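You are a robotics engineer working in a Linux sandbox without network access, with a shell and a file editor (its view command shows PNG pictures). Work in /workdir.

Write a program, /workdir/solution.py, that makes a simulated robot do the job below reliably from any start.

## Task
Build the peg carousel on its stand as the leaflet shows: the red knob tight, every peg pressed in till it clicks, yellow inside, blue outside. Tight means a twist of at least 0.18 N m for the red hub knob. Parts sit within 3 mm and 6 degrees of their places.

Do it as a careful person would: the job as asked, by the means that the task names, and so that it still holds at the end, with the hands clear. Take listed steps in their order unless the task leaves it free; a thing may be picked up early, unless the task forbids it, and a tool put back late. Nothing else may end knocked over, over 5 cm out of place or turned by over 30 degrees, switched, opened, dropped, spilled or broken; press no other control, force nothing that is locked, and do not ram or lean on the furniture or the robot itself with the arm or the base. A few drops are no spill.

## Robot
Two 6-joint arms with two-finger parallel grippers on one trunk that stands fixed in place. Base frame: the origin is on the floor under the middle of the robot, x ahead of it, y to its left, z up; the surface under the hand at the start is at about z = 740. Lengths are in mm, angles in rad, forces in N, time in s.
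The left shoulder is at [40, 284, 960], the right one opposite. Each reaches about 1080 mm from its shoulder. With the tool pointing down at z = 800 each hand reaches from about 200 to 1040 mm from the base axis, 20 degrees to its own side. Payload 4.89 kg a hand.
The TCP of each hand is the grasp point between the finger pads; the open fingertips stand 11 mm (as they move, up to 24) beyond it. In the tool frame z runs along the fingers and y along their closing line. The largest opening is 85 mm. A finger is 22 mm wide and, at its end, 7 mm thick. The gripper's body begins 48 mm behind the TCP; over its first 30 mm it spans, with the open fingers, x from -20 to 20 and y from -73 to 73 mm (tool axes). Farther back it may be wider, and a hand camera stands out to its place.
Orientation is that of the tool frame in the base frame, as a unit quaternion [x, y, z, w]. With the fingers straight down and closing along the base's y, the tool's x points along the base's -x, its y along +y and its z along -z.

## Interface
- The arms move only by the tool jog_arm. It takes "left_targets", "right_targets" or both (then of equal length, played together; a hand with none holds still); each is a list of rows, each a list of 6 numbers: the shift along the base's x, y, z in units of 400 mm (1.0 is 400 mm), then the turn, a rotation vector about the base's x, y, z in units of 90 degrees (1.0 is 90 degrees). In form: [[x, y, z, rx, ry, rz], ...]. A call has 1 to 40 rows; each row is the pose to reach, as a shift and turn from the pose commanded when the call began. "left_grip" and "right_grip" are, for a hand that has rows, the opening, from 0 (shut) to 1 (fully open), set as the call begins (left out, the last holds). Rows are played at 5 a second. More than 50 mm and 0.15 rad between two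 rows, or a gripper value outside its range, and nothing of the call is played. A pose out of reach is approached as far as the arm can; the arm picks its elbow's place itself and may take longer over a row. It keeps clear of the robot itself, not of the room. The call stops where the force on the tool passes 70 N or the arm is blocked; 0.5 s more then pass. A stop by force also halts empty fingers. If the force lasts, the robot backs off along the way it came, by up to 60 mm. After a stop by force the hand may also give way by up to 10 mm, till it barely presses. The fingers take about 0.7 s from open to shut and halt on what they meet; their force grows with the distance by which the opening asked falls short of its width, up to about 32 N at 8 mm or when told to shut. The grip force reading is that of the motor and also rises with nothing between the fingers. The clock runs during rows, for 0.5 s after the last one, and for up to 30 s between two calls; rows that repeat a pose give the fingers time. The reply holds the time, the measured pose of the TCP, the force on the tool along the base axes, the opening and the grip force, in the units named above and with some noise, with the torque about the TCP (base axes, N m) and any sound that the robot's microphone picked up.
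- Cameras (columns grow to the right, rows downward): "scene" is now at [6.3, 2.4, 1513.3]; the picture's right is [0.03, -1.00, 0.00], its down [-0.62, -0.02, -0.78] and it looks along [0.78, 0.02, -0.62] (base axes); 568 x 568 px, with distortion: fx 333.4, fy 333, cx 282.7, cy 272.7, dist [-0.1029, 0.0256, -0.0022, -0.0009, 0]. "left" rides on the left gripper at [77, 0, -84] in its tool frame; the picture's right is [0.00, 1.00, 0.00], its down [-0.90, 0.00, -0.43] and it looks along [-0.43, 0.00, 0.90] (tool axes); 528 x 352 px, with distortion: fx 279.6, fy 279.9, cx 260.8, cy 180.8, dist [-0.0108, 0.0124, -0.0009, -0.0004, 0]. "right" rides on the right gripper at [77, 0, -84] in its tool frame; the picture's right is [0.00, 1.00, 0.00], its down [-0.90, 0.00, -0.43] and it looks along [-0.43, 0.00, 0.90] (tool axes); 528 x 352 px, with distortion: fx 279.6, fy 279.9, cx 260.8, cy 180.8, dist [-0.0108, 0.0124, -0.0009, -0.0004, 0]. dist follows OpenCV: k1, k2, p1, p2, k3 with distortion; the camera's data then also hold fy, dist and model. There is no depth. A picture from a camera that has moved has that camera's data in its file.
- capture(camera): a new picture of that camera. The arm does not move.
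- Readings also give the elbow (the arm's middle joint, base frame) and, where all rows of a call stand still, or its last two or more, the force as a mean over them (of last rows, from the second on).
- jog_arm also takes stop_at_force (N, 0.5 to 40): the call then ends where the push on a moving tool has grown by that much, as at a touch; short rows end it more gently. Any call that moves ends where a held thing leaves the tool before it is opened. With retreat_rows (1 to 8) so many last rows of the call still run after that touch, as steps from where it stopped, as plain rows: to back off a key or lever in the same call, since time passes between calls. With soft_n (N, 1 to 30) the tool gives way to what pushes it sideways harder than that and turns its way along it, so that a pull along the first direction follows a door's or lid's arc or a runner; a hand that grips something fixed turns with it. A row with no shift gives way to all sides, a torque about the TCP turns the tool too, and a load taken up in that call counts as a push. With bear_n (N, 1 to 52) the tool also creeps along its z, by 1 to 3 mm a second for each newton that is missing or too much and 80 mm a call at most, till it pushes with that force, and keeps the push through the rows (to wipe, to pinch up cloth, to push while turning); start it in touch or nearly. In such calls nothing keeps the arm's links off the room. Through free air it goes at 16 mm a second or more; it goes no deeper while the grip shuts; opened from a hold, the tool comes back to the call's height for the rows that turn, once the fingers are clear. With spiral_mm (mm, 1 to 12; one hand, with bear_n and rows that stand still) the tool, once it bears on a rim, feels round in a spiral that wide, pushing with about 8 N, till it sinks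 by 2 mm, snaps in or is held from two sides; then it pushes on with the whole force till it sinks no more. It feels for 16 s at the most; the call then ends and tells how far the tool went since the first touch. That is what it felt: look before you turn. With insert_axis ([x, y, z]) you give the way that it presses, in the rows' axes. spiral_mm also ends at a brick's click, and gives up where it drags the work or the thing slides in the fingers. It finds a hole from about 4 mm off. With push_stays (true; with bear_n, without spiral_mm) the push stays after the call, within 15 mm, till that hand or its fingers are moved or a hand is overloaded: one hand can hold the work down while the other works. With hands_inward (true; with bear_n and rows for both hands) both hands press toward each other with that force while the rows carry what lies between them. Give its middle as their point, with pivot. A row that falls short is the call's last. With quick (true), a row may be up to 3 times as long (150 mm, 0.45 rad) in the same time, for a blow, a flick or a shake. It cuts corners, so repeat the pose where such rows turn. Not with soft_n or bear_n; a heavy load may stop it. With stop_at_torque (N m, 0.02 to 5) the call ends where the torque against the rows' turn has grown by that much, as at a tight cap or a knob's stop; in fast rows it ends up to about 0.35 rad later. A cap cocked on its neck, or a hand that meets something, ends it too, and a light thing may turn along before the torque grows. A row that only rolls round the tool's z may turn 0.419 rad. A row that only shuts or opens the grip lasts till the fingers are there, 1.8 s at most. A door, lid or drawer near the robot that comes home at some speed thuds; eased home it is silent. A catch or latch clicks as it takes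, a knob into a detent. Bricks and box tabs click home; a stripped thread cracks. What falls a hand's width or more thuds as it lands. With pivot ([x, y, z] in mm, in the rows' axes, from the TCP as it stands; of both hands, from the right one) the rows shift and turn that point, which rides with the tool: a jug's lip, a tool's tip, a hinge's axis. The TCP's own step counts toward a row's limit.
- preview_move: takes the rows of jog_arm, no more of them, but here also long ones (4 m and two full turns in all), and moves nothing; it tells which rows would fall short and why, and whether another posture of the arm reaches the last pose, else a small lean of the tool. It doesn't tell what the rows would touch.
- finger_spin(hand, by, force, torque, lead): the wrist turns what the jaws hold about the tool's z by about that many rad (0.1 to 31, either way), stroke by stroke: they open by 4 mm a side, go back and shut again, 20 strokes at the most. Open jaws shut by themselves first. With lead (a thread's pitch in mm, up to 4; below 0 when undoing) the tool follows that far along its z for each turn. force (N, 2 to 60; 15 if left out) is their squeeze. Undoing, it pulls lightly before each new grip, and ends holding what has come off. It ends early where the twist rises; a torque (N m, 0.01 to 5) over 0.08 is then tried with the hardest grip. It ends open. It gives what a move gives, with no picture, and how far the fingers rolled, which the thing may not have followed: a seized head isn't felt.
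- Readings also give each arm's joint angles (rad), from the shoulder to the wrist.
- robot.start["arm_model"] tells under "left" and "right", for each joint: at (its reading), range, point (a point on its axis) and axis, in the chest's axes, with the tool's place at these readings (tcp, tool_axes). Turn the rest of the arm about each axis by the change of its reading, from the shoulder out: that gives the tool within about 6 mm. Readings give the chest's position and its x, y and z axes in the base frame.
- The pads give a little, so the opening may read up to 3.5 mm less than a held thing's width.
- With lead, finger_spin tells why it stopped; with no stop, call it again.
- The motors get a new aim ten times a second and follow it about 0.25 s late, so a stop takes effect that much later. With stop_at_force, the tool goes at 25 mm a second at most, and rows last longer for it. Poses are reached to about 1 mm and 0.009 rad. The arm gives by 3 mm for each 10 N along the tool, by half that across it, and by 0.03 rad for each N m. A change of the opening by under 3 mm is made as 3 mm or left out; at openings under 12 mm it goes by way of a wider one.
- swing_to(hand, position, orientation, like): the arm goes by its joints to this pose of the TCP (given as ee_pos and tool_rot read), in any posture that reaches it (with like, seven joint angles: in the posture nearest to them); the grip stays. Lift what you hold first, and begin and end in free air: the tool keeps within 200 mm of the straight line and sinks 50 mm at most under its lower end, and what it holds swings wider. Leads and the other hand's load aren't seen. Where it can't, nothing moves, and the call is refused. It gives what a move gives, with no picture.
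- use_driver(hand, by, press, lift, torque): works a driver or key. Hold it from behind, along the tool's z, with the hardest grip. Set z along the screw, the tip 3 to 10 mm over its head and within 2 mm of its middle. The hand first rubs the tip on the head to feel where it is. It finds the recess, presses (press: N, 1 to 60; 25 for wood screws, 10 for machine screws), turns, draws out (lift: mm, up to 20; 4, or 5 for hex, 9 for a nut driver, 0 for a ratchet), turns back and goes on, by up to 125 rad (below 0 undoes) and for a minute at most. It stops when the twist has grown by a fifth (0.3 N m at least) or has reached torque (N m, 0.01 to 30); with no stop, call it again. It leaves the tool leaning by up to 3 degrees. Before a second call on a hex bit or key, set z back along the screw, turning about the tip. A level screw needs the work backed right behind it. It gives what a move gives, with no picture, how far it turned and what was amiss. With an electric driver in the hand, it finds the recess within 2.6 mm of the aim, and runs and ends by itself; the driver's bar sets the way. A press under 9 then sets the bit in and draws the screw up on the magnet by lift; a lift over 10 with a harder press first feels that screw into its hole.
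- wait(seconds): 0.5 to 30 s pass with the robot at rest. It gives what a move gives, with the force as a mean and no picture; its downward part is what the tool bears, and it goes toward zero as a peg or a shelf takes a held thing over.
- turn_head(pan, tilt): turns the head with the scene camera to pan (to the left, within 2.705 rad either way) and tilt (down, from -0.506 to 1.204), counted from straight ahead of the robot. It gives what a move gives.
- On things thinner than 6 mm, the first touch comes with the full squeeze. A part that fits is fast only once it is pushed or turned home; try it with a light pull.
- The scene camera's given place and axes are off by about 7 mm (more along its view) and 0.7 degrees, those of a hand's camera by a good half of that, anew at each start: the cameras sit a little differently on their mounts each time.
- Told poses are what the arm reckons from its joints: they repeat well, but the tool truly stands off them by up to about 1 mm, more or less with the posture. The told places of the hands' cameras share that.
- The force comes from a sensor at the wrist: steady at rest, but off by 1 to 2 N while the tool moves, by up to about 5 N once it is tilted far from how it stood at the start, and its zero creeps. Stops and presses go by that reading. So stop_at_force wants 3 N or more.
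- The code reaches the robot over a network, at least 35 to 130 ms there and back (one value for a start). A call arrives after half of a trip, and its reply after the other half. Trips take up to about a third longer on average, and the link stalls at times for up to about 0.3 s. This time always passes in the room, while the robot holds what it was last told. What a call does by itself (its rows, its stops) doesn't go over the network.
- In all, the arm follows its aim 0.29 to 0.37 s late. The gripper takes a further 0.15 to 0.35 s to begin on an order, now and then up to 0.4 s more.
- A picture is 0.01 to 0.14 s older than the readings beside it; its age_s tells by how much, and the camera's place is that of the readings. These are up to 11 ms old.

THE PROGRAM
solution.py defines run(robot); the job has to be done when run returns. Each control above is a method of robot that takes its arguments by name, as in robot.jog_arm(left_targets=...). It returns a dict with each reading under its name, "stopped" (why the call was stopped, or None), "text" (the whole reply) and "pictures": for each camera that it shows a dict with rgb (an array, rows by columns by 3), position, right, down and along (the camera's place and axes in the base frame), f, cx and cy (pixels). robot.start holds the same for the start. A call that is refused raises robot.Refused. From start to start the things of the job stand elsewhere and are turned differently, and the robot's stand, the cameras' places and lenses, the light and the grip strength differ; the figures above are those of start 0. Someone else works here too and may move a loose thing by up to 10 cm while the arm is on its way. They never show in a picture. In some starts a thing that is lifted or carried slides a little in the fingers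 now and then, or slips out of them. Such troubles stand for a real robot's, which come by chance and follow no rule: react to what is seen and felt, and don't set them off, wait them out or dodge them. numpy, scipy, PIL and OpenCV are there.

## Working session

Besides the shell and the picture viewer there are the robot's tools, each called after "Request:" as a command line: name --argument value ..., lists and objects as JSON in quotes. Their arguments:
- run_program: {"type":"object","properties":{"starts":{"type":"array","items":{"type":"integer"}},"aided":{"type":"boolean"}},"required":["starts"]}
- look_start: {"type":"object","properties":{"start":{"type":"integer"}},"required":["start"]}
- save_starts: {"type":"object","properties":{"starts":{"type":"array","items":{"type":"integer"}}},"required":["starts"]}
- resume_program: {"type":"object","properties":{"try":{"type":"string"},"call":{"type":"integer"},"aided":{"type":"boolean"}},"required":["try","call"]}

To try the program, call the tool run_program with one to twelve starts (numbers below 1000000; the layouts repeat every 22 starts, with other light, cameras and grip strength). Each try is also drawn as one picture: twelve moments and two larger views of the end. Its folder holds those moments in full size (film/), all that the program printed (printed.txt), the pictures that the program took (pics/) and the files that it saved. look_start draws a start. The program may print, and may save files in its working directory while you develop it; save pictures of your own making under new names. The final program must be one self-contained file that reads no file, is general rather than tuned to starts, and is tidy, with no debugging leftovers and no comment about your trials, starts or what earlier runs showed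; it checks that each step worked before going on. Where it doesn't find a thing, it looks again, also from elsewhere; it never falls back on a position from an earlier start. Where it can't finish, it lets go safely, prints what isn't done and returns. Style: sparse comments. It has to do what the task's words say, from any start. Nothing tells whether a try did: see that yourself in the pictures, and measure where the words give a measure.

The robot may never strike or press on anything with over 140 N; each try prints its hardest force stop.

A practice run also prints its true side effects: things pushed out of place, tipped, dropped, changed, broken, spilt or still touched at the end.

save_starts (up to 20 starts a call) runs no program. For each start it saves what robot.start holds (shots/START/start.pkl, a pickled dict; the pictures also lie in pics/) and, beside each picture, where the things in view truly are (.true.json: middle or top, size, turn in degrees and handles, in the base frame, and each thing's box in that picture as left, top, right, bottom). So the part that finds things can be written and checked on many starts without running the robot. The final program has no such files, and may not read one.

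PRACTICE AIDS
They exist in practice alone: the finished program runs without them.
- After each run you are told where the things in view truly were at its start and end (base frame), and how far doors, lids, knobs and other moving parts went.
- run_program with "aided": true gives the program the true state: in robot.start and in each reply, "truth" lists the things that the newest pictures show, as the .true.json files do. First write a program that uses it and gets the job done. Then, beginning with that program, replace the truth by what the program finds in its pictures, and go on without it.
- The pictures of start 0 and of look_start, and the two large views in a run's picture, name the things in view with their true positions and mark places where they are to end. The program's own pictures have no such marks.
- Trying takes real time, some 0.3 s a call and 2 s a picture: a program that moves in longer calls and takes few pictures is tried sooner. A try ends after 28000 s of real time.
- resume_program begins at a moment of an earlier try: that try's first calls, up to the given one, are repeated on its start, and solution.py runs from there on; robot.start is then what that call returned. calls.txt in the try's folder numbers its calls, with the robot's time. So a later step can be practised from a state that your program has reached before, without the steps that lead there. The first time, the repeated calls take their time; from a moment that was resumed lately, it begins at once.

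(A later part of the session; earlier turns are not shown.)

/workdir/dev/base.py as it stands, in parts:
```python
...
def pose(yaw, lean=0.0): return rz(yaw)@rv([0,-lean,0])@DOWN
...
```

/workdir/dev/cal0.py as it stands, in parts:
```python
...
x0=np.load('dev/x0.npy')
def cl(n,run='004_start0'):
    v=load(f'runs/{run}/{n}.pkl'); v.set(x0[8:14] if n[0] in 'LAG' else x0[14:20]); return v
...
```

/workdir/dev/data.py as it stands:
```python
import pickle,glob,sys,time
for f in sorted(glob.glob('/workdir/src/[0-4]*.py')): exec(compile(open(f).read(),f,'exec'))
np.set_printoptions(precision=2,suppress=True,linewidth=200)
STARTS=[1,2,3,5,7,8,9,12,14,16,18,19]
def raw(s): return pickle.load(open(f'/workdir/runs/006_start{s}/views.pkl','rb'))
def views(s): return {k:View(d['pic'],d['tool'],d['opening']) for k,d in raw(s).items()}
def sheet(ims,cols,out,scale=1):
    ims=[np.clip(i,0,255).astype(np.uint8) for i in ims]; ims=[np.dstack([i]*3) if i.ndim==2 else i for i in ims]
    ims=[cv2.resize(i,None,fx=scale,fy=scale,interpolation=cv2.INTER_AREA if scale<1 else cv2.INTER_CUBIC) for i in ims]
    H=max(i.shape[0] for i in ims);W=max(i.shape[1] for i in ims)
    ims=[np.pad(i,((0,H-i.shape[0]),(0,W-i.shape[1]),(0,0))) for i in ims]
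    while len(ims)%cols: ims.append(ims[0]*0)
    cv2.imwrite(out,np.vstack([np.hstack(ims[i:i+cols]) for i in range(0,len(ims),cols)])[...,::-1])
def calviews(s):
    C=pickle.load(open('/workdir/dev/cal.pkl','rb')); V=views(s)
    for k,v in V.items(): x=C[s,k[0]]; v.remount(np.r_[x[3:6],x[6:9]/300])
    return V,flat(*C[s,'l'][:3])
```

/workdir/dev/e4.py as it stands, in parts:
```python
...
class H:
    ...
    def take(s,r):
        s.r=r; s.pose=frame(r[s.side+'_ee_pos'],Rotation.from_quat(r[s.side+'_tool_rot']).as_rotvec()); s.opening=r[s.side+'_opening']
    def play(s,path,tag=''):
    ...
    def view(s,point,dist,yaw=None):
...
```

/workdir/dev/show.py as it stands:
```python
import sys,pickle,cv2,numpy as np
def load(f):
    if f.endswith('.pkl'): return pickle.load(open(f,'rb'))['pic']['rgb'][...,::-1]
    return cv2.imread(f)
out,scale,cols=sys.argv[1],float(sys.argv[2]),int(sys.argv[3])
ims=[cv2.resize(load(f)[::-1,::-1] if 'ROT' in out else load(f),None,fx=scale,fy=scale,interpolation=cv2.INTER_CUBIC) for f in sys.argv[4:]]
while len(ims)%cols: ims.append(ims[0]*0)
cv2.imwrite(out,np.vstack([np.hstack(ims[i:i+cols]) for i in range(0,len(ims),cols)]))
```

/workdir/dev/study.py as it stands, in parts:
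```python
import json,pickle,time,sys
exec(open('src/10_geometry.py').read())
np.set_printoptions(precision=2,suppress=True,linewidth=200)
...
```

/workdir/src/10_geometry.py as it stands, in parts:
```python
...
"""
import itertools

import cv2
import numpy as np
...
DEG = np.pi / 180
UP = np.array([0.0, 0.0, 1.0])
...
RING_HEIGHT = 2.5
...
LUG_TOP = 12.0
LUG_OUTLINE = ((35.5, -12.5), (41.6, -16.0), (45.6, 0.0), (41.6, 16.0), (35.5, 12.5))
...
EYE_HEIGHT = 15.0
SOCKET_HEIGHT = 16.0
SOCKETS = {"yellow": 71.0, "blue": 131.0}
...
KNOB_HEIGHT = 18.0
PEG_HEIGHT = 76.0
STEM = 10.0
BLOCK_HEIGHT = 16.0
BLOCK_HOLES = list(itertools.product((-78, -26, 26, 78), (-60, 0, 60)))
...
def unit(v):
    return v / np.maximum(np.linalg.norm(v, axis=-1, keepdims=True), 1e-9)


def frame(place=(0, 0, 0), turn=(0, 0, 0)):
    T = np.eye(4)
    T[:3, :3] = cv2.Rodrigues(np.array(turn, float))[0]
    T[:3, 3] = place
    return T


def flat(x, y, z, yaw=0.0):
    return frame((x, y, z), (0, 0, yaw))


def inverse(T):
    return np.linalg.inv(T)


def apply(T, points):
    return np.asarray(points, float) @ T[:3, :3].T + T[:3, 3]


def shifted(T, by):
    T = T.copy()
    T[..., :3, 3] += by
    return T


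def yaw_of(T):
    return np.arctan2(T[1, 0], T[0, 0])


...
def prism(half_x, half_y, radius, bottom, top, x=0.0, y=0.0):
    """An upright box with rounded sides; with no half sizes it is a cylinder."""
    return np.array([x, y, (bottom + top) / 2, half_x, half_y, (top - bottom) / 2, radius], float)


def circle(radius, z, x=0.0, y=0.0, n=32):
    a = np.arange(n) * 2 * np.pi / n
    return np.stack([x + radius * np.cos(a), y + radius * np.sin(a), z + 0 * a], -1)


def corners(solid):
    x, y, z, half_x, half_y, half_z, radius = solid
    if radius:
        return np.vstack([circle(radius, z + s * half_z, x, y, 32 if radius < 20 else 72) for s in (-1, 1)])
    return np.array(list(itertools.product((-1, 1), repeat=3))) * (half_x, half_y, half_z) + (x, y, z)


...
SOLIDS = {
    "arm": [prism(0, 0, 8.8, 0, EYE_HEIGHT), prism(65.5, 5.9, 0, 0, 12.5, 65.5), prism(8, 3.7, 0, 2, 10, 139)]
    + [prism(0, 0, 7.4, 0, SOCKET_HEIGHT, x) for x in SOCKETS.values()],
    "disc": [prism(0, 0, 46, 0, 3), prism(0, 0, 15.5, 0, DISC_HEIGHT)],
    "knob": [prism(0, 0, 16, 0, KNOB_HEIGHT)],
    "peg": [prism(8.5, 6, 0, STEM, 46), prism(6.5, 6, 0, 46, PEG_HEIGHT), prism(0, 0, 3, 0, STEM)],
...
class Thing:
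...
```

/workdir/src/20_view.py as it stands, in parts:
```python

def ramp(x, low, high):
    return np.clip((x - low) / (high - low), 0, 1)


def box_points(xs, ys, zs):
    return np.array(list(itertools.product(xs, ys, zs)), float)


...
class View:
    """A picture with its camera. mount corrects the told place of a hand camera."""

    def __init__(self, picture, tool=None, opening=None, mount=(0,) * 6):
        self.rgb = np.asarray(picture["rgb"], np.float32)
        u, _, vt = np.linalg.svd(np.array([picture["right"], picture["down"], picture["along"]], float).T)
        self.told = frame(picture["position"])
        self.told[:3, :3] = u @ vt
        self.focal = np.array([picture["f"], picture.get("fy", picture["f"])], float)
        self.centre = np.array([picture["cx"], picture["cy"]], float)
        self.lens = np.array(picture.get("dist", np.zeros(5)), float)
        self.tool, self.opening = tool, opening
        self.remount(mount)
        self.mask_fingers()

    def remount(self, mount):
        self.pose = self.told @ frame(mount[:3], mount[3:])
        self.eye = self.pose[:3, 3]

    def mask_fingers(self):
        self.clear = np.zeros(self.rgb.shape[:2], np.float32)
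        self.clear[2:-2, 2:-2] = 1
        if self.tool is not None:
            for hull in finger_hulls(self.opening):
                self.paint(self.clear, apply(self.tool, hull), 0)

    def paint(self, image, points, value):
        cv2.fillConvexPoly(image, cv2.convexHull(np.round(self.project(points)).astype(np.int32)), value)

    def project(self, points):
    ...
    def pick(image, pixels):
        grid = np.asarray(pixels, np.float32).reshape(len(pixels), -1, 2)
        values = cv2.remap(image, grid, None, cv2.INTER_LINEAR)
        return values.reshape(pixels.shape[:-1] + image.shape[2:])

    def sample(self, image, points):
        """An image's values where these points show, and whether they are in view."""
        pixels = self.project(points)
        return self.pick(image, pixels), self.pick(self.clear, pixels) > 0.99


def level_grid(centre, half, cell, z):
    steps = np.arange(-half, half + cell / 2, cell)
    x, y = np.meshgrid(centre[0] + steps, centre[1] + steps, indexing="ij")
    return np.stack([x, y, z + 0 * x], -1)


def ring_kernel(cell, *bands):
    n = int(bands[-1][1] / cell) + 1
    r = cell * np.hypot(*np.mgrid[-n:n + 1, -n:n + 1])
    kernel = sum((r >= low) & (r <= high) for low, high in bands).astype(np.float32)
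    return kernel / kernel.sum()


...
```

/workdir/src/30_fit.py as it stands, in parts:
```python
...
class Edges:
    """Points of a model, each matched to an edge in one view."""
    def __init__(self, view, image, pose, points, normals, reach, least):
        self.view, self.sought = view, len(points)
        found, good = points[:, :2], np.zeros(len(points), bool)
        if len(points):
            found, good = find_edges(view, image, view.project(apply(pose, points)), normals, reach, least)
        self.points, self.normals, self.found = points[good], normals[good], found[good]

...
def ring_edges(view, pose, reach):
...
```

View /tmp/a.png

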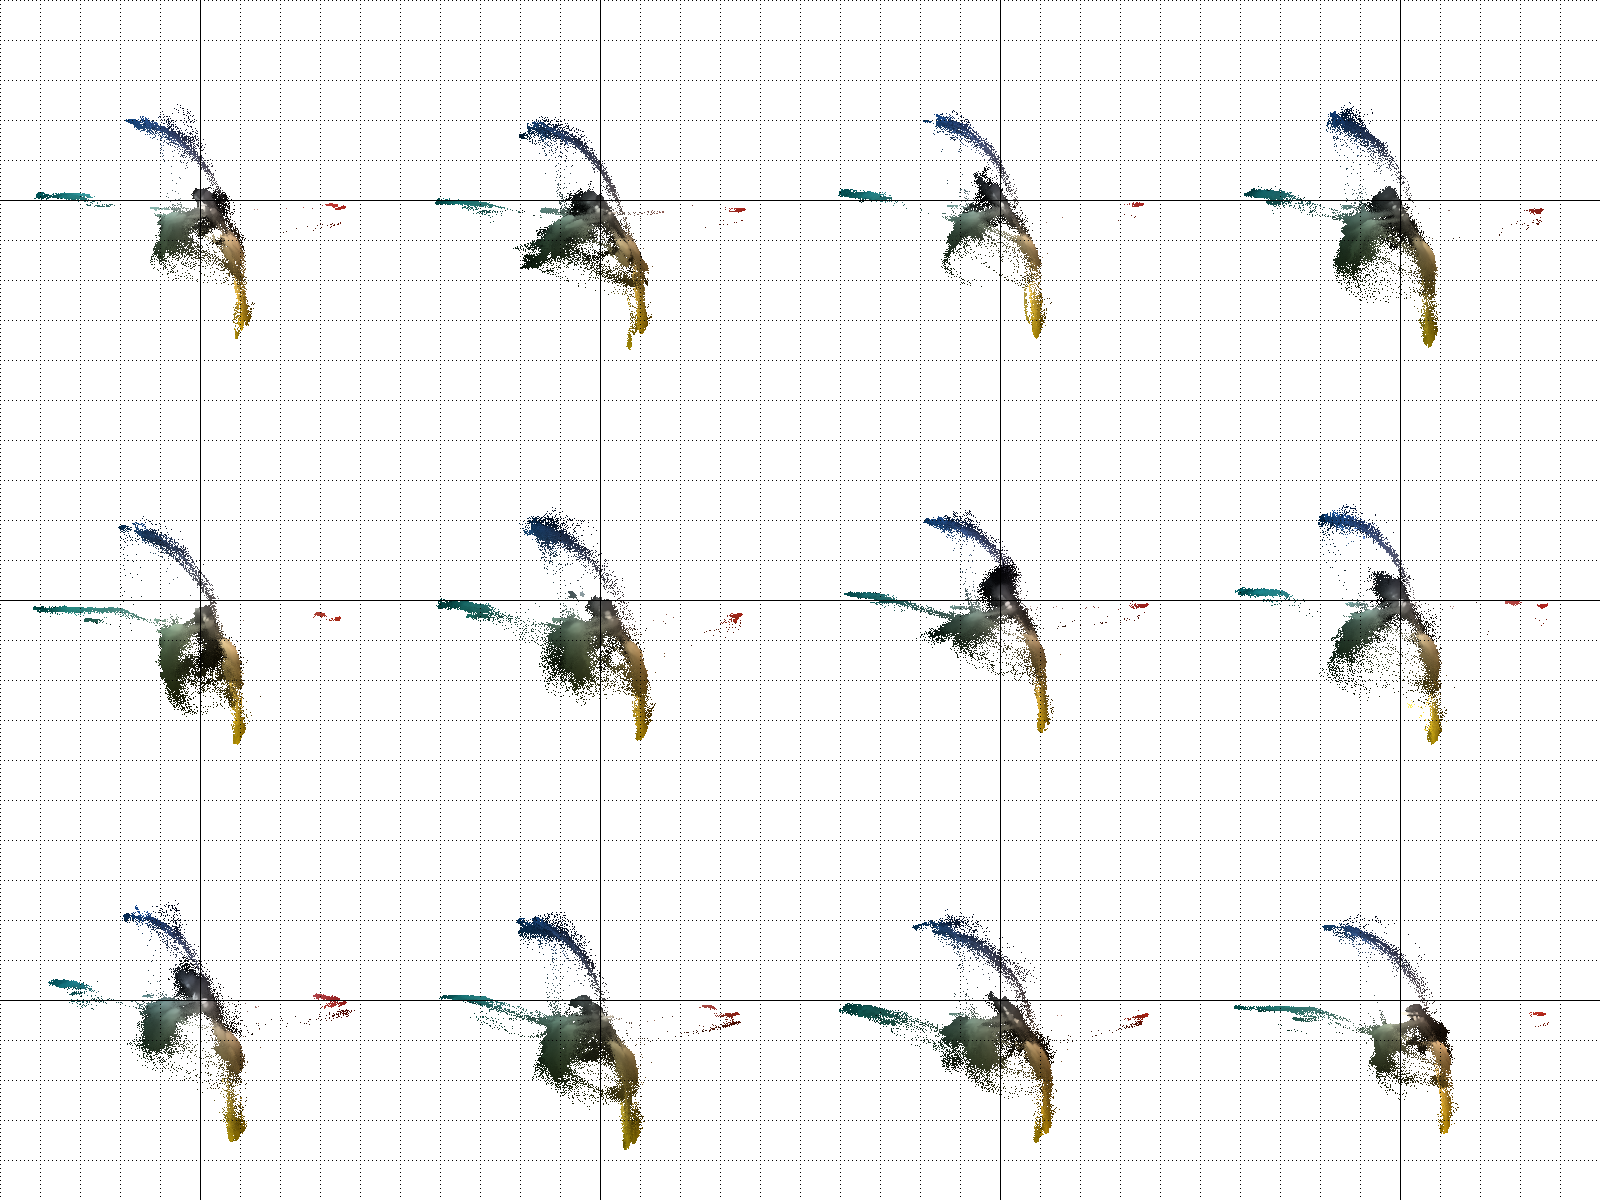

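View /tmp/ROT1.png

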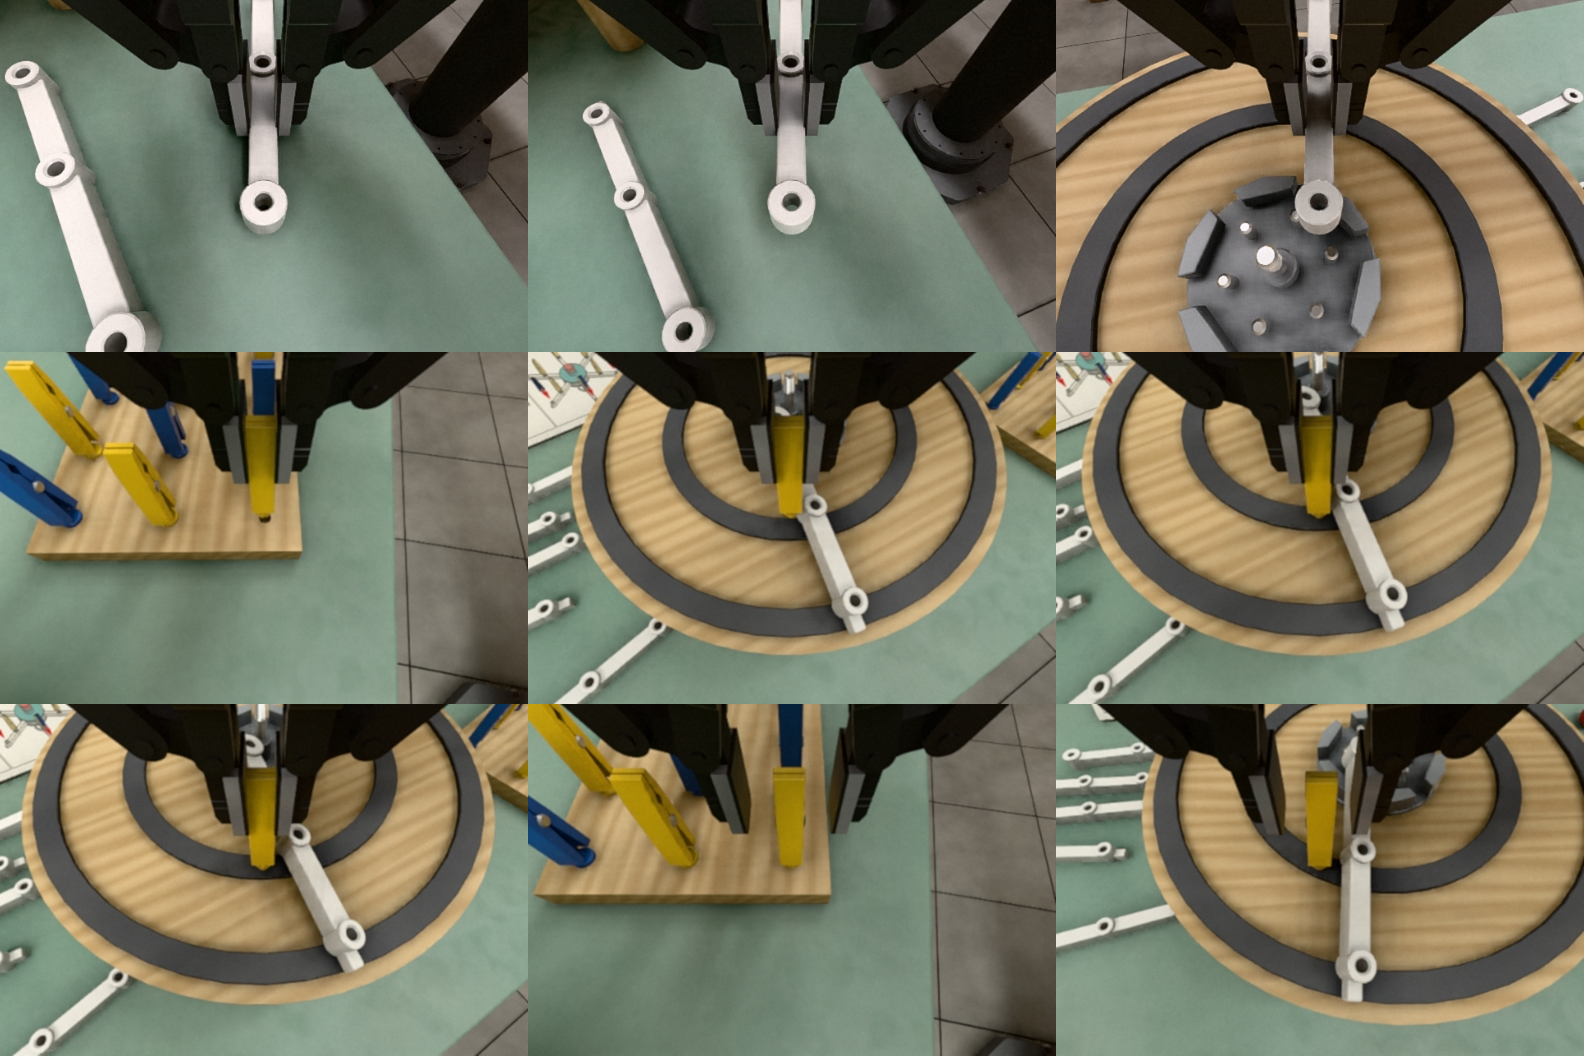

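```bash
cd /workdir && python3 - <<'E'
s=open('src/20_view.py').read()
s=s.replace('''    def __init__(self, picture, tool=None, opening=None, mount=(0,) * 6):
        self.rgb = np.asarray(picture["rgb"], np.float32)
''','''    def __init__(self, picture, tool=None, opening=None, mount=(0,) * 6, gain=1.0):
        self.rgb = np.float32(np.multiply(picture["rgb"], gain))
''')
s=s.replace('''    def mask_fingers(self):''','''    @cached_property
    def masks(self):
        smooth = cv2.GaussianBlur(self.rgb, (0, 0), 0.7)
        red, blue = ((smooth[..., k] - smooth[..., 1]) / (smooth.max(-1) + 15) for k in (0, 2))
        return {
            "red": ramp(red, 0.33, 0.48),
            "teal": ramp(-red, 0.38, 0.52) * ramp(-abs(blue), -0.22, -0.14),
            "blue": ramp(blue, 0.14, 0.26),
            "yellow": ramp(-blue, 0.38, 0.5),
            "wood": ramp(red, 0.03, 0.1) * ramp(-blue, 0.08, 0.15),
            "table": ramp(-red, 0.02, 0.07) * ramp(red, -0.48, -0.38) * ramp(-blue, -0.1, -0.03),
            "white": ramp(-np.hypot(red, blue), -0.16, -0.1) * ramp(smooth.min(-1), 90, 130),
        }

    def tone(self, colour):
        """An image in which things of this colour are brighter than what lies round them."""
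        return self.rgb @ np.float32(TONES[colour])

    def mask_fingers(self):''')
s=s.replace('''

def ramp(x, low, high):''','''

TONES = {"red": (0.6, -0.6, 0), "teal": (-0.8, 0.8, 0), "blue": (-0.4, -0.4, 0.8), "yellow": (0.4, 0.3, -1.0),
         "wood": (1.2, -0.8, -0.4), "white": (0.4, 0, 0.6), "hole": (-0.4, 0, -0.6), "lug": (0, 0, 1.5)}


def ramp(x, low, high):''',1)
i=s.index('def level_grid'); open('src/20_view.py','w').write(s[:i].rstrip()+'\n'); open('src/40_spot.py','w').write('\n\n'+s[i:])
g=open('src/10_geometry.py').read().replace("import itertools\n","import itertools\nfrom functools import cached_property\n"); open('src/10_geometry.py','w').write(g)
E
cat >> src/30_fit.py <<'E'


def outline(view, pose, shape):
    """Points along the outline of a convex shape, with their pixels and outward normals."""
    pixels = view.project(apply(pose, shape))
    order = cv2.convexHull(np.float32(pixels), returnPoints=False)[:, 0]
    order = np.append(order, order[0])
    sides = np.diff(pixels[order], axis=0)
    along = np.r_[0, np.cumsum(np.linalg.norm(sides, axis=1))]
    at = np.arange(0.5, along[-1], np.clip(along[-1] / 60, 1.5, 5))
    side = np.searchsorted(along, at) - 1
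    nearness = 1 / np.maximum((apply(pose, shape[order]) - view.eye) @ view.pose[:3, 2], 1)
    points = np.stack([np.interp(at, along, c * nearness) for c in shape[order].T], -1)
    points /= np.interp(at, along, nearness)[:, None]
    return points, view.project(apply(pose, points)), unit(sides[side][:, ::-1] * (1, -1))


def shape_edges(view, pose, shapes, colour, reach, hidden=None):
    """Matches the outline of several convex shapes together. hidden is a mask of what stands in front."""
    covered = np.float32(view.clear < 1) if hidden is None else np.maximum(hidden, view.clear < 1)
    for shape in shapes if len(shapes) > 1 else ():
        view.paint(covered, apply(pose, shape), 1)
    points, pixels, normals = map(np.vstack, zip(*(outline(view, pose, shape) for shape in shapes)))
    keep = np.zeros(0, bool)
    if len(points):
        keep = (view.pick(covered, pixels + 2 * normals) < 0.3) & (view.pick(view.clear, pixels) > 0.99)
    return Edges(view, view.tone(colour), pose, points[keep], normals[keep], reach, 12)


def slab(half_x, half_y, z, x=0.0):
    return box_points((x - half_x, x + half_x), (-half_y, half_y), (z,))


SHAPES = {
    "arm": [circle(8.8, EYE_HEIGHT), slab(65.5, 5.9, 12.5, 65.5)] + [circle(7.4, SOCKET_HEIGHT, x) for x in SOCKETS.values()],
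    "disc": [corners(solid) for solid in SOLIDS["disc"]],
    "knob": [corners(prism(0, 0, 15.7, 0, KNOB_HEIGHT))],
    "peg": [np.vstack([slab(8.5, 6, 12), slab(8.5, 6, 40), slab(3, 6, PEG_HEIGHT)])],
    "block": [corners(SOLIDS["block"][0])],
}
HOLES = {"arm": [circle(3.5, EYE_HEIGHT)] + [circle(3.3, SOCKET_HEIGHT - 1, x) for x in SOCKETS.values()]}
LUGS = [apply(flat(0, 0, LUG_TOP, (30 + 60 * k) * DEG), np.c_[LUG_OUTLINE, np.zeros(5)]) for k in range(6)]
LYING = (30, 30, 0, 0, 0, 0.3)


def thing_edges(thing, view, pose, reach):
    edges = [shape_edges(view, pose, SHAPES[thing.kind], thing.colour, reach)]
    if thing.kind in HOLES:
        edges.append(shape_edges(view, pose, HOLES[thing.kind], "hole", reach))
    return edges


def softened(misses, scale):
    return np.sign(misses) * scale * np.sqrt(np.log1p((misses / scale) ** 2))


def fit_pose(match, pose, give, reaches=(5, 3, 2), pivot=None):
    """Moves a pose till the edges that match(pose, reach) finds agree with it.

    give is how far it may be off along and about the axes of pivot, a frame that rides on it.
    Returns the pose, and the share of the edges sought that lie where it says.
    """
    pivot = np.eye(4) if pivot is None else pivot
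    free = np.diag(np.array(give, float))[np.nonzero(give)]
    before, after, x = pose @ pivot, inverse(pivot), np.zeros(len(free))

    def moved(x):
        return before @ frame(*(x @ free).reshape(2, 3)) @ after

    def misses(x):
        at = moved(x)
        return np.concatenate([e.misses(at) for e in edges])

    for reach in reaches:
        edges = match(moved(x), reach)
        if sum(len(e.points) for e in edges) < 12:
            return pose, 0.0
        x = least_squares(lambda x: np.r_[softened(misses(x), reach / 4), x], x, xtol=1e-4, ftol=1e-4).x
    return moved(x), (abs(misses(x)) < 1.3).sum() / sum(e.sought for e in edges)


def fit_thing(views, thing, give=LYING, reaches=(5, 3, 2), pivot=None):
    return fit_pose(lambda pose, reach: [e for view in views for e in thing_edges(thing, view, pose, reach)],
                    thing.pose, give, reaches, pivot)
E
cat >> src/40_spot.py <<'E'


def peaks(score, least, apart):
    """Indices of the local maxima, the highest first."""
    found = np.argwhere((score >= cv2.dilate(score, np.ones((apart, apart), np.uint8))) & (score > least))
    return found[np.argsort(-score[tuple(found.T)])]


def ground_below(view, z, cell):
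    along = view.pose[:3, 2]
    centre = view.eye + along * (view.eye[2] - z) / max(-along[2], 0.5)
    return level_grid(centre, min(1.2 * np.linalg.norm(centre - view.eye), 420), cell, z)


def spot_arms(view, level):
    """Poses at which three dark holes in white rims lie in line as an arm's do."""
    grid = ground_below(view, level + EYE_HEIGHT, 1.0)
    tone, seen = view.sample(view.tone("white"), grid)
    rim = ring_kernel(1.0, (4.8, 6.6))
    bright = cv2.filter2D(tone, -1, rim)
    uneven = np.sqrt(np.maximum(cv2.filter2D(tone ** 2, -1, rim) - bright ** 2, 0))
    score = seen * (bright - uneven - cv2.filter2D(tone, -1, ring_kernel(1.0, (0, 2.3))))
    holes = grid[tuple(peaks(score, 20, 9)[:60].T)]
    inner, outer = SOCKETS.values()
    poses = []
    for eye, end in itertools.permutations(holes, 2):
        if abs(np.linalg.norm(end - eye) - outer) < 5:
            if np.linalg.norm(holes - eye - (end - eye) * inner / outer, axis=1).min() < 3:
                poses.append(flat(*eye[:2], level, np.arctan2(*(end - eye)[1::-1])))
    return poses


def spot_round(view, colour, radius, level, height):
    grid = ground_below(view, level + height / 2, 2.0)
    mask, seen = view.sample(view.masks[colour], grid)
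    score = cv2.filter2D(mask * seen, -1, ring_kernel(2.0, (0, radius)))
    score -= cv2.filter2D(mask * seen, -1, ring_kernel(2.0, (radius + 8, radius + 14)))
    return [flat(*grid[i, j, :2], level) for i, j in peaks(cv2.GaussianBlur(score, (0, 0), 2), 0.45, 21)[:3]]


def spot_block(view, table, stand):
    cell = 4.0
    grid = ground_below(view, table + BLOCK_HEIGHT, cell)
    block = np.maximum(view.masks["wood"], view.masks["blue"]) - view.masks["table"]
    for solid in SOLIDS["stand"]:
        view.paint(block, apply(stand, corners(solid)), 0)
    mask, seen = view.sample(block, grid)
    best = (0.0, None)
    for yaw in np.arange(-90, 90, 4) * DEG:
        x, y, _ = abs(apply(flat(0, 0, 0, -yaw), level_grid((0, 0), 160, cell, 0))).transpose(2, 0, 1)
        out = np.maximum(x - 100, y - 82)
        kernel = np.float32((out < 0) & (out > -20)) - np.float32((out > 0) & (out < 16))
        score = cv2.filter2D(mask * seen, -1, kernel / abs(kernel).sum(), borderType=cv2.BORDER_CONSTANT)
        if score.max() > best[0]:
            best = (score.max(), flat(*grid[np.unravel_index(score.argmax(), score.shape)][:2], table, yaw))
    return [best[1]] if best[0] > 0.45 else []
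E
cat > dev/t4.py <<'E'
exec(open('dev/data.py').read())
import json
def truth(s):
    th={}
    for c in ['scene','left','right']:
        for t in json.load(open(f'shots/{s}/pics/000_{c}.true.json'))['things']: th[(t['name'],tuple(t['centre']))]=t
    return list(th.values())
found={}
for s in STARTS:
    V,H=calviews(s); T=truth(s); t0=time.time(); line=f'{s}:'; err=[]
    for k,v in V.items():
        if 'sur' not in k: continue
        C=[Thing('arm',p,'white') for p in spot_arms(v,740)]+[Thing('disc',p,'teal') for p in spot_round(v,'teal',44,740,4)]+[Thing('knob',p,'red') for p in spot_round(v,'red',15,740,18)]+[Thing('block',p,'wood') for p in spot_block(v,740,H)]
        line+=f' |{k} {sum(c.kind=="arm" for c in C)}'
        for c in C:
            c.pose,sh=fit_thing([v],c); found.setdefault(s,[]).append((k,c.kind,c.pose,sh))
            m=apply(c.pose,(69,0,0) if c.kind=='arm' else (0,0,0))[:2]
            if c.kind=='block': line+=f' block{m}{yaw_of(c.pose)/DEG:.1f}/{sh:.2f}'; continue
            d=min([m-t['centre'][:2] for t in T if c.kind in t['name']],key=np.linalg.norm,default=np.zeros(2)+99)
            if c.kind=='arm': err.append((round(np.linalg.norm(d),1),round(sh,2)))
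            else: line+=f' {c.kind}{np.linalg.norm(d):.1f}/{sh:.2f}'
    e=np.array(err); print(line,'\n    arms err',np.sort(e[:,0])[[len(e)//2,-2,-1]],'share',e[:,1].min(),np.median(e[:,1]),'%.1fs'%(time.time()-t0))
pickle.dump(found,open('/tmp/found.pkl','wb'))
E
python3 dev/t4.py
```

```text
1: |lsur0 4 |lsur1 5 |lsur2 6 |rsur0 0 knob4.9/0.87 block[ 657.79 -503.56]-77.7/0.90 |rsur1 0 disc11.1/0.00 knob2.0/0.90 block[ 658.3  -504.09]-77.8/0.84 |rsur2 0 disc1.3/1.00 knob1.3/1.00 
    arms err [  1.2 157.9 190.5] share 0.23 0.98 2.1s
2: |lsur0 2 |lsur1 7 |lsur2 4 |rsur0 0 block[ 786.67 -160.26]-88.3/0.84 |rsur1 0 disc2.2/1.00 knob2.4/0.80 block[ 787.29 -159.82]-88.3/0.84 |rsur2 0 disc0.4/1.00 knob0.9/0.93 
    arms err [  0.5  63.  102.4] share 0.17 0.99 1.9s
3: |lsur0 4 |lsur1 5 |lsur2 4 |rsur0 0 block[ 739.62 -293.88]-55.1/0.88 |rsur1 0 disc0.8/1.00 knob2.5/0.77 block[ 739.76 -293.37]-55.1/0.84 |rsur2 2 disc0.6/1.00 knob1.6/0.85 
    arms err [  0.6 447.1 464.3] share 0.29 0.99 1.8s
5: |lsur0 4 |lsur1 5 |lsur2 3 |rsur0 0 block[ 845.37 -159.21]78.2/0.81 |rsur1 0 disc2.3/1.00 knob0.5/0.69 block[ 845.71 -159.29]78.3/0.78 |rsur2 0 disc0.7/1.00 knob0.9/0.98 
    arms err [0.6 1.  1.1] share 0.96 0.99 1.7s
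7: |lsur0 3 |lsur1 5 |lsur2 3 |rsur0 0 block[ 779.68 -215.78]-58.8/0.86 |rsur1 0 disc0.2/1.00 knob1.7/0.85 block[ 779.72 -215.09]-58.8/0.86 |rsur2 0 disc1.4/1.00 knob0.9/0.87 
    arms err [0.7 0.9 1. ] share 0.97 0.99 1.8s
8: |lsur0 4 |lsur1 4 |lsur2 4 |rsur0 0 disc1.4/1.00 knob1.7/0.73 block[865.13 156.19]-51.6/0.87 |rsur1 0 disc0.9/1.00 knob0.3/0.90 block[864.38 156.11]-51.7/0.87 |rsur2 0 disc0.6/1.00 knob1.6/0.65 
    arms err [2.1 4.4 4.9] share 0.96 0.99 1.8s
9: |lsur0 4 |lsur1 5 |lsur2 2 |rsur0 0 block[ 683.78 -491.67]-74.4/0.88 |rsur1 0 disc0.9/1.00 knob1.3/0.90 block[ 684.56 -491.73]-74.4/0.83 |rsur2 3 disc1.0/1.00 knob0.7/0.88 
    arms err [  1.9 511.6 524.7] share 0.22 0.975 1.8s
12: |lsur0 3 |lsur1 6 |lsur2 7 |rsur0 0 knob3.2/0.67 block[ 798.78 -224.33]-71.1/0.83 |rsur1 0 disc0.6/1.00 knob1.5/0.82 block[ 798.58 -224.63]-71.1/0.82 |rsur2 0 disc1.2/1.00 knob1.2/0.93 
    arms err [  0.5 166.4 180.1] share 0.14 0.98 1.9s
14: |lsur0 3 |lsur1 4 |lsur2 3 |rsur0 0 knob3.4/0.83 block[ 664.61 -380.69]66.4/0.83 |rsur1 0 disc2.4/1.00 knob0.9/0.97 block[ 664.31 -381.9 ]66.5/0.88 |rsur2 0 disc1.0/1.00 knob0.7/0.82 
    arms err [0.5 1.1 1.1] share 0.97 0.99 1.7s
16: |lsur0 6 |lsur1 6 |lsur2 7 |rsur0 0 knob3.7/0.84 block[ 503.93 -601.2 ]46.2/0.83 |rsur1 0 disc2.0/1.00 knob2.0/0.87 block[ 503.47 -603.47]46.3/0.85 |rsur2 0 disc0.9/1.00 knob2.1/0.85 
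    arms err [  1.8 254.  255.6] share 0.22 0.99 1.9s
18: |lsur0 2 |lsur1 5 |lsur2 2 |rsur0 0 block[ 743.17 -352.6 ]63.3/0.85 |rsur1 0 disc0.4/1.00 knob1.8/0.87 block[ 743.82 -353.26]63.4/0.80 |rsur2 8 disc1.3/1.00 knob1.1/0.87 
    arms err [  1.6 549.2 552.4] share 0.22 0.9 1.8s
19: |lsur0 4 |lsur1 6 |lsur2 3 |rsur0 0 block[ 769.29 -305.87]-81.2/0.87 |rsur1 0 disc1.4/1.00 knob1.1/0.75 block[ 769.45 -306.08]-81.3/0.92 |rsur2 0 disc1.5/1.00 knob1.4/0.88 
    arms err [0.6 1.2 1.3] share 0.95 0.98 1.7s
```

```bash
cd /workdir && cat >> dev/data.py <<'E'
def old(n,run='004_start0'):
    x0=np.load('/workdir/dev/x0.npy'); d=pickle.load(open(f'/workdir/runs/{run}/{n}.pkl','rb')); side='left' if n[0] in 'LAG' else 'right'; r=d['r']
    x=x0[8:14] if side=='left' else x0[14:20]
    return View(d['pic'],frame(r[side+'_ee_pos'],Rotation.from_quat(r[side+'_tool_rot']).as_rotvec()),r[side+'_opening'],np.r_[x[:3],x[3:]/200])
def plane(o,u,w,a0,a1,b0,b1,res):
    A,B=np.meshgrid(np.arange(a0,a1,res),np.arange(b1,b0,-res)); return np.array(o,float)+A[...,None]*u+B[...,None]*w
def grid(im,a0,b1,res,step=5):
    im=np.ascontiguousarray(np.clip(im,0,255).astype(np.uint8)); h,w=im.shape[:2]
    for k in range(-200,200,step):
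        x=int(round((k-a0)/res)); y=int(round((b1-k)/res))
        if 0<=x<w: im[::8,x]=(255,0,0); k%(2*step) or cv2.putText(im,str(k),(x+1,10),0,0.35,(255,0,255),1)
        if 0<=y<h: im[y,::8]=(255,0,0); k%(2*step) or cv2.putText(im,str(k),(0,y-2),0,0.35,(255,0,255),1)
    return im
E
cat > dev/t5.py <<'E'
exec(open('dev/data.py').read())
F=pickle.load(open('/tmp/found.pkl','rb')); A=[];B=[];P=[];Q=[];BL=[]
X,Y,Z=np.eye(3)
for s in [2,3,5,7,12,14,19]:
    V,H=calviews(s)
    for k,kind,pose,sh in F[s]:
        v=V[k]
        if kind=='arm' and sh>0.9:
            A.append(v.sample(v.rgb,apply(pose,plane((0,0,15.5),X,Y,-15,155,-14,14,0.11)))[0]); B.append(v.sample(v.rgb,apply(pose,plane((0,0,12),X,Y,-15,155,-14,14,0.11)))[0])
sheet([grid(np.mean(a,0),-15,14,0.11) for a in (A,B)],1,'/tmp/a.png')
# pegs from start 0 close-ups
V=[old(f'B0{i}') for i in range(9)]
blk=Thing('block',flat(752,-314,740,-78*DEG),'wood'); blk.pose,sh=fit_thing(V[:5],blk,reaches=(10,5,3,2)); print(blk.pose[:3,3],yaw_of(blk.pose)/DEG,sh)
C=[]
for i,v in enumerate(V):
    for x,y in BLOCK_HOLES:
        p=blk.pose@flat(x,y,6); e=apply(inverse(p),v.eye)-(0,0,40); d=np.linalg.norm(e)
        if v.sample(v.rgb,apply(p,[(0,0,10),(0,0,40),(0,0,76)]))[1].all(): C.append((abs(e[1])/d/d,i,x,y,p,e))
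C.sort(key=lambda c:-c[0]); ims=[]
for _,i,x,y,p,e in C[:6]:
    print(i,x,y,e); v=V[i]; ims.append(grid(1.3*v.sample(v.rgb,apply(p,plane((0,6*np.sign(e[1]),0),X,Z,-16,16,0,84,0.125)))[0],-16,84,0.125))
sheet(ims,6,'/tmp/b.png')
E
python3 dev/t5.py;  python3 dev/show.py /tmp/ROT1.png 0.9 3 runs/004_start0/B0[3-8].pkl
```

```text
[ 752.21 -314.4   740.  ] -78.07591930562086 0.7698309492847855
2 26 -60 [ -22.25 -116.22  137.36]
2 26 0 [ -22.25 -176.22  137.36]
2 -26 -60 [  29.75 -116.22  137.36]
2 -26 0 [  29.75 -176.22  137.36]
2 78 0 [ -74.25 -176.22  137.36]
2 26 60 [ -22.25 -236.22  137.36]
```

View /tmp/a.png

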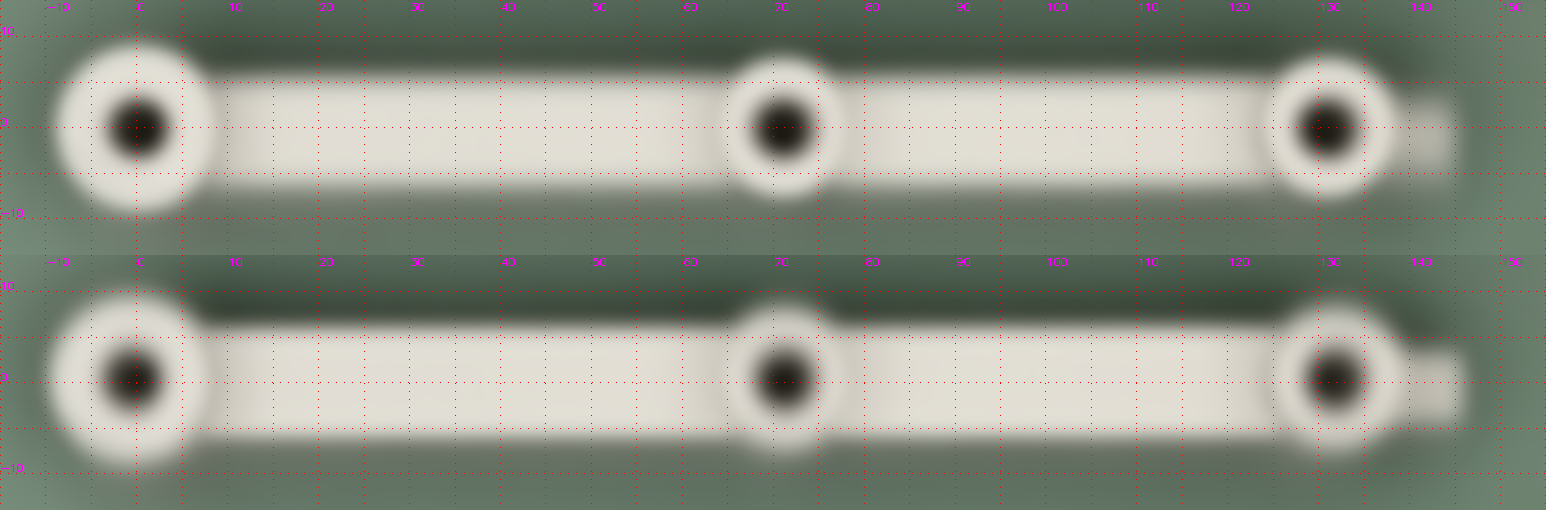

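View /tmp/b.png

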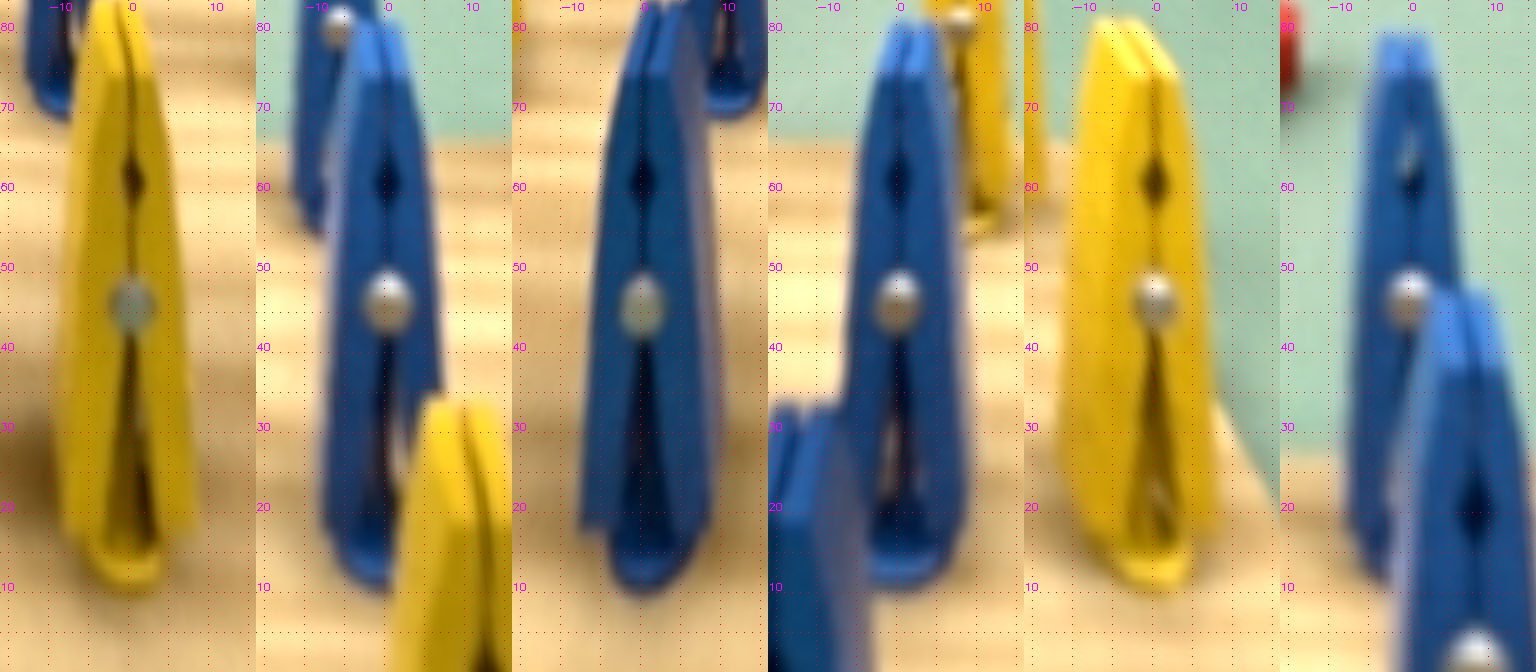

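View /tmp/ROT1.png

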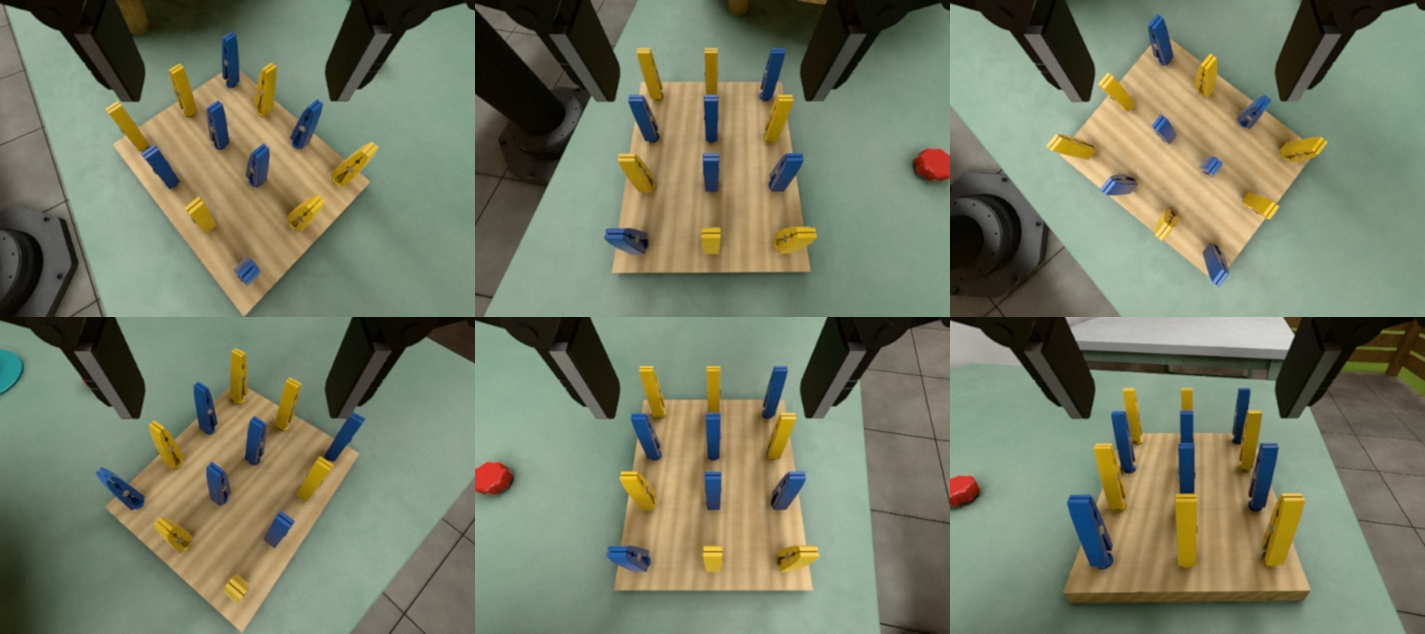

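```bash
cd /workdir && python3 - <<'E'
s=open('src/30_fit.py').read()
s=s.replace('''"arm": [circle(8.8, EYE_HEIGHT), slab(65.5, 5.9, 12.5, 65.5)] + [circle(7.4, SOCKET_HEIGHT, x) for x in SOCKETS.values()],''','''"arm": [circle(8.9, EYE_HEIGHT), slab(65.5, 6, 12, 65.5)]
    + [circle(7.6, SOCKET_HEIGHT, x) for x in SOCKETS.values()],''')
s=s.replace('''[np.vstack([slab(8.5, 6, 12), slab(8.5, 6, 40), slab(3, 6, PEG_HEIGHT)])]''','''[np.vstack([slab(half, 6, z) for half, z in ((8.4, 17), (6.7, 45), (5.2, 62), (3, 75.3))]),
            corners(prism(0, 0, 6.3, STEM, 14))]''')
s+='''

def stand_edges(view, pose, reach, lugs=False):
    edges = [ring_edges(view, pose, reach)]
    return edges + [shape_edges(view, pose, LUGS, "lug", min(reach, 2))] if lugs else edges


def calibrate(views, stand):
    """The camera's mount and the stand's place that make these views agree, and how well they do."""
    def placed(x):
        for view in views:
            view.remount(x[3:] / (1, 1, 1, 300, 300, 300))
        return shifted(stand, x[:3])

    def misses(x):
        pose = placed(x)
        return np.concatenate([e.misses(pose) for e in edges])

    x = np.zeros(9)
    for reach in (14, 14, 8, 4, 2, 2):
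        pose = placed(x)
        edges = [ring_edges(view, pose, reach) for view in views]
        x = least_squares(lambda x: np.r_[softened(misses(x), reach / 5), 5 * x[2], 0.1 * x[3:]], x).x
    share = (abs(misses(x)) < 1.3).sum() / max(1, sum(e.sought for e in edges))
    return x[3:] / (1, 1, 1, 300, 300, 300), placed(x), share


def hub_yaw(views, stand):
    """The direction of a slot, from the six bright lugs between the slots."""
    points = stand[:3, 3] + np.stack([circle(radius, LUG_TOP, n=360) for radius in range(38, 43)])
    brightness = sum(view.sample(view.tone("lug"), points)[0].mean(0) for view in views)
    return np.angle(-brightness @ np.exp(6j * DEG * np.arange(360))) / 6


def white_balance(views, stand):
    """Channel gains that give the stand's wood its usual hue."""
    points = apply(stand, np.stack([circle(radius, -RING_HEIGHT) for radius in (70, 115, 135)]))
    samples = [view.sample(view.rgb, points) for view in views]
    gain = WOOD / np.median(np.vstack([rgb[seen] for rgb, seen in samples]), axis=0)
    return gain / gain.mean()
'''
open('src/30_fit.py','w').write(s)
s=open('src/20_view.py').read().replace('\n\nTONES','\n\nWOOD = np.array([1.0, 0.8, 0.54])\nTONES'); open('src/20_view.py','w').write(s)
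s=open('src/40_spot.py').read()
i=s.index('def spot_block')
s=s[:i]+'''def best_match(grid, image, template, yaws):
    """The score and the pose at which a template, a function of x and y, fits an image of the grid best."""
    patch, best = level_grid((0, 0), 260, grid[1, 0, 0] - grid[0, 0, 0], 0), (0.0, None)
    for yaw in yaws:
        kernel = np.float32(template(*apply(flat(0, 0, 0, -yaw), patch).transpose(2, 0, 1)[:2]))
        score = cv2.filter2D(np.float32(image), -1, kernel / abs(kernel).sum(), borderType=cv2.BORDER_CONSTANT)
        if score.max() > best[0]:
            best = (score.max(), flat(*grid[np.unravel_index(score.argmax(), score.shape)], yaw))
    return best


def spot_block(view, table, stand):
    def template(x, y):
        out = np.maximum(abs(x) - 100, abs(y) - 82)
        return -np.sign(out) * (abs(out) < 18)

    grid = ground_below(view, table + BLOCK_HEIGHT, 4.0)
    block = np.maximum(view.masks["wood"], view.masks["blue"]) - view.masks["table"]
    for solid in SOLIDS["stand"]:
        view.paint(block, apply(stand, corners(solid)), 0)
    mask, seen = view.sample(block, grid)
    if (mask * seen > 0.5).sum() < 900:
        return []
    score, pose = best_match(grid, mask * seen, template, np.arange(-90, 90, 4) * DEG)
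    return [shifted(pose, -BLOCK_HEIGHT * UP)] if score > 0.45 else []


def spot_leaflet(grid, paper, table, facing):
    """The leaflet's lower edge is a long line with the table before it and paper behind."""
    def template(x, y):
        behind = (x > 2) & (x < 30)
        return 1.0 * (behind & (abs(y) < 208)) - ((x < -2) & (x > -26) & (abs(y) < 208)) - (behind & (abs(abs(y) - 232) < 16))

    score, pose = best_match(grid, paper - table, template, facing + np.arange(-40, 41, 2) * DEG)
    return pose if score > 0.45 else None
'''
open('src/40_spot.py','w').write(s)
E
cat > dev/t6.py <<'E'
exec(open('dev/data.py').read())
ims=[]
for s in STARTS:
    V,H=calviews(s); G=level_grid(H[:2,3],640,4.0,740); tab=np.zeros(G.shape[:2]); pap=tab.copy()
    for h in 'lr':
        g=white_balance([v for k,v in V.items() if k[:4]==h+'cal'],H)
        for k,v in V.items():
            if k[0]==h: v.rgb*=np.float32(g)
    for k,v in V.items():
        m,seen=v.sample(v.masks['table'],G); tab=np.maximum(tab,cv2.blur(m*seen,(3,3))); m,seen=v.sample(v.masks['white'],G); pap=np.maximum(pap,m*seen)
    t=time.time(); P=spot_leaflet(G,pap*(1-tab),tab,np.arctan2(H[1,3],H[0,3])); print(s,g,None if P is None else (P[:2,3],round(yaw_of(P)/DEG),apply(inverse(P),H[:3,3])),'%.2f'%(time.time()-t))
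    im=np.ascontiguousarray(np.dstack([pap*(1-tab)*255,tab*160+pap*(1-tab)*255,pap*(1-tab)*255]))
    if P is not None:
        a=((apply(P,[(0,-210,0),(0,210,0)])-G[0,0])/4).astype(int); cv2.line(im,tuple(map(int,a[0,1::-1])),tuple(map(int,a[1,1::-1])),(255,0,0),1)
    ims.append(im[::-1,::-1])
sheet(ims,4,'/tmp/a.png')
E
python3 dev/t6.py
```

```text
1 [1.04 1.02 0.94] (array([1048.8 , -181.86]), -11, array([-246.49,  -52.57,   88.1 ])) 0.19
2 [1.02 1.   0.98] (array([955.5 , 290.57]), 16, array([-183.68, -106.16,   87.97])) 0.21
3 [1.07 1.   0.92] (array([1087.71, -114.44]), -6, array([-271.58,   60.69,   88.02])) 0.20
5 [1.09 0.98 0.93] (array([1065.48,  217.45]), 7, array([-262.42,   -5.44,   88.  ])) 0.20
7 [1.03 0.98 0.98] (array([1090.68,   21.02]), 10, array([-248.81,   85.41,   88.05])) 0.20
8 [1.03 0.99 0.98] (array([910.19, 612.66]), 25, array([-246.93,  -57.97,   88.  ])) 0.20
9 [1.03 1.02 0.95] (array([1023.67, -347.33]), -8, array([-218.06,  133.27,   88.25])) 0.20
12 [1.07 1.   0.93] (array([1086.64,  150.62]), 10, array([-248.34,  -49.87,   87.98])) 0.19
14 [1.12 1.01 0.87] (array([1053.08, -205.  ]), -12, array([-226.03,    3.52,   87.89])) 0.21
16 [1.1  0.97 0.93] (array([ 940.88, -520.24]), -17, array([-250.93,   29.29,   88.  ])) 0.21
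18 [0.98 0.99 1.03] (array([1072.  , -193.22]), -13, array([-244.57,   61.77,   88.16])) 0.21
19 [0.99 1.   1.01] (array([1083.24,   -5.22]), -1, array([-264.92,   38.05,   88.  ])) 0.20
```

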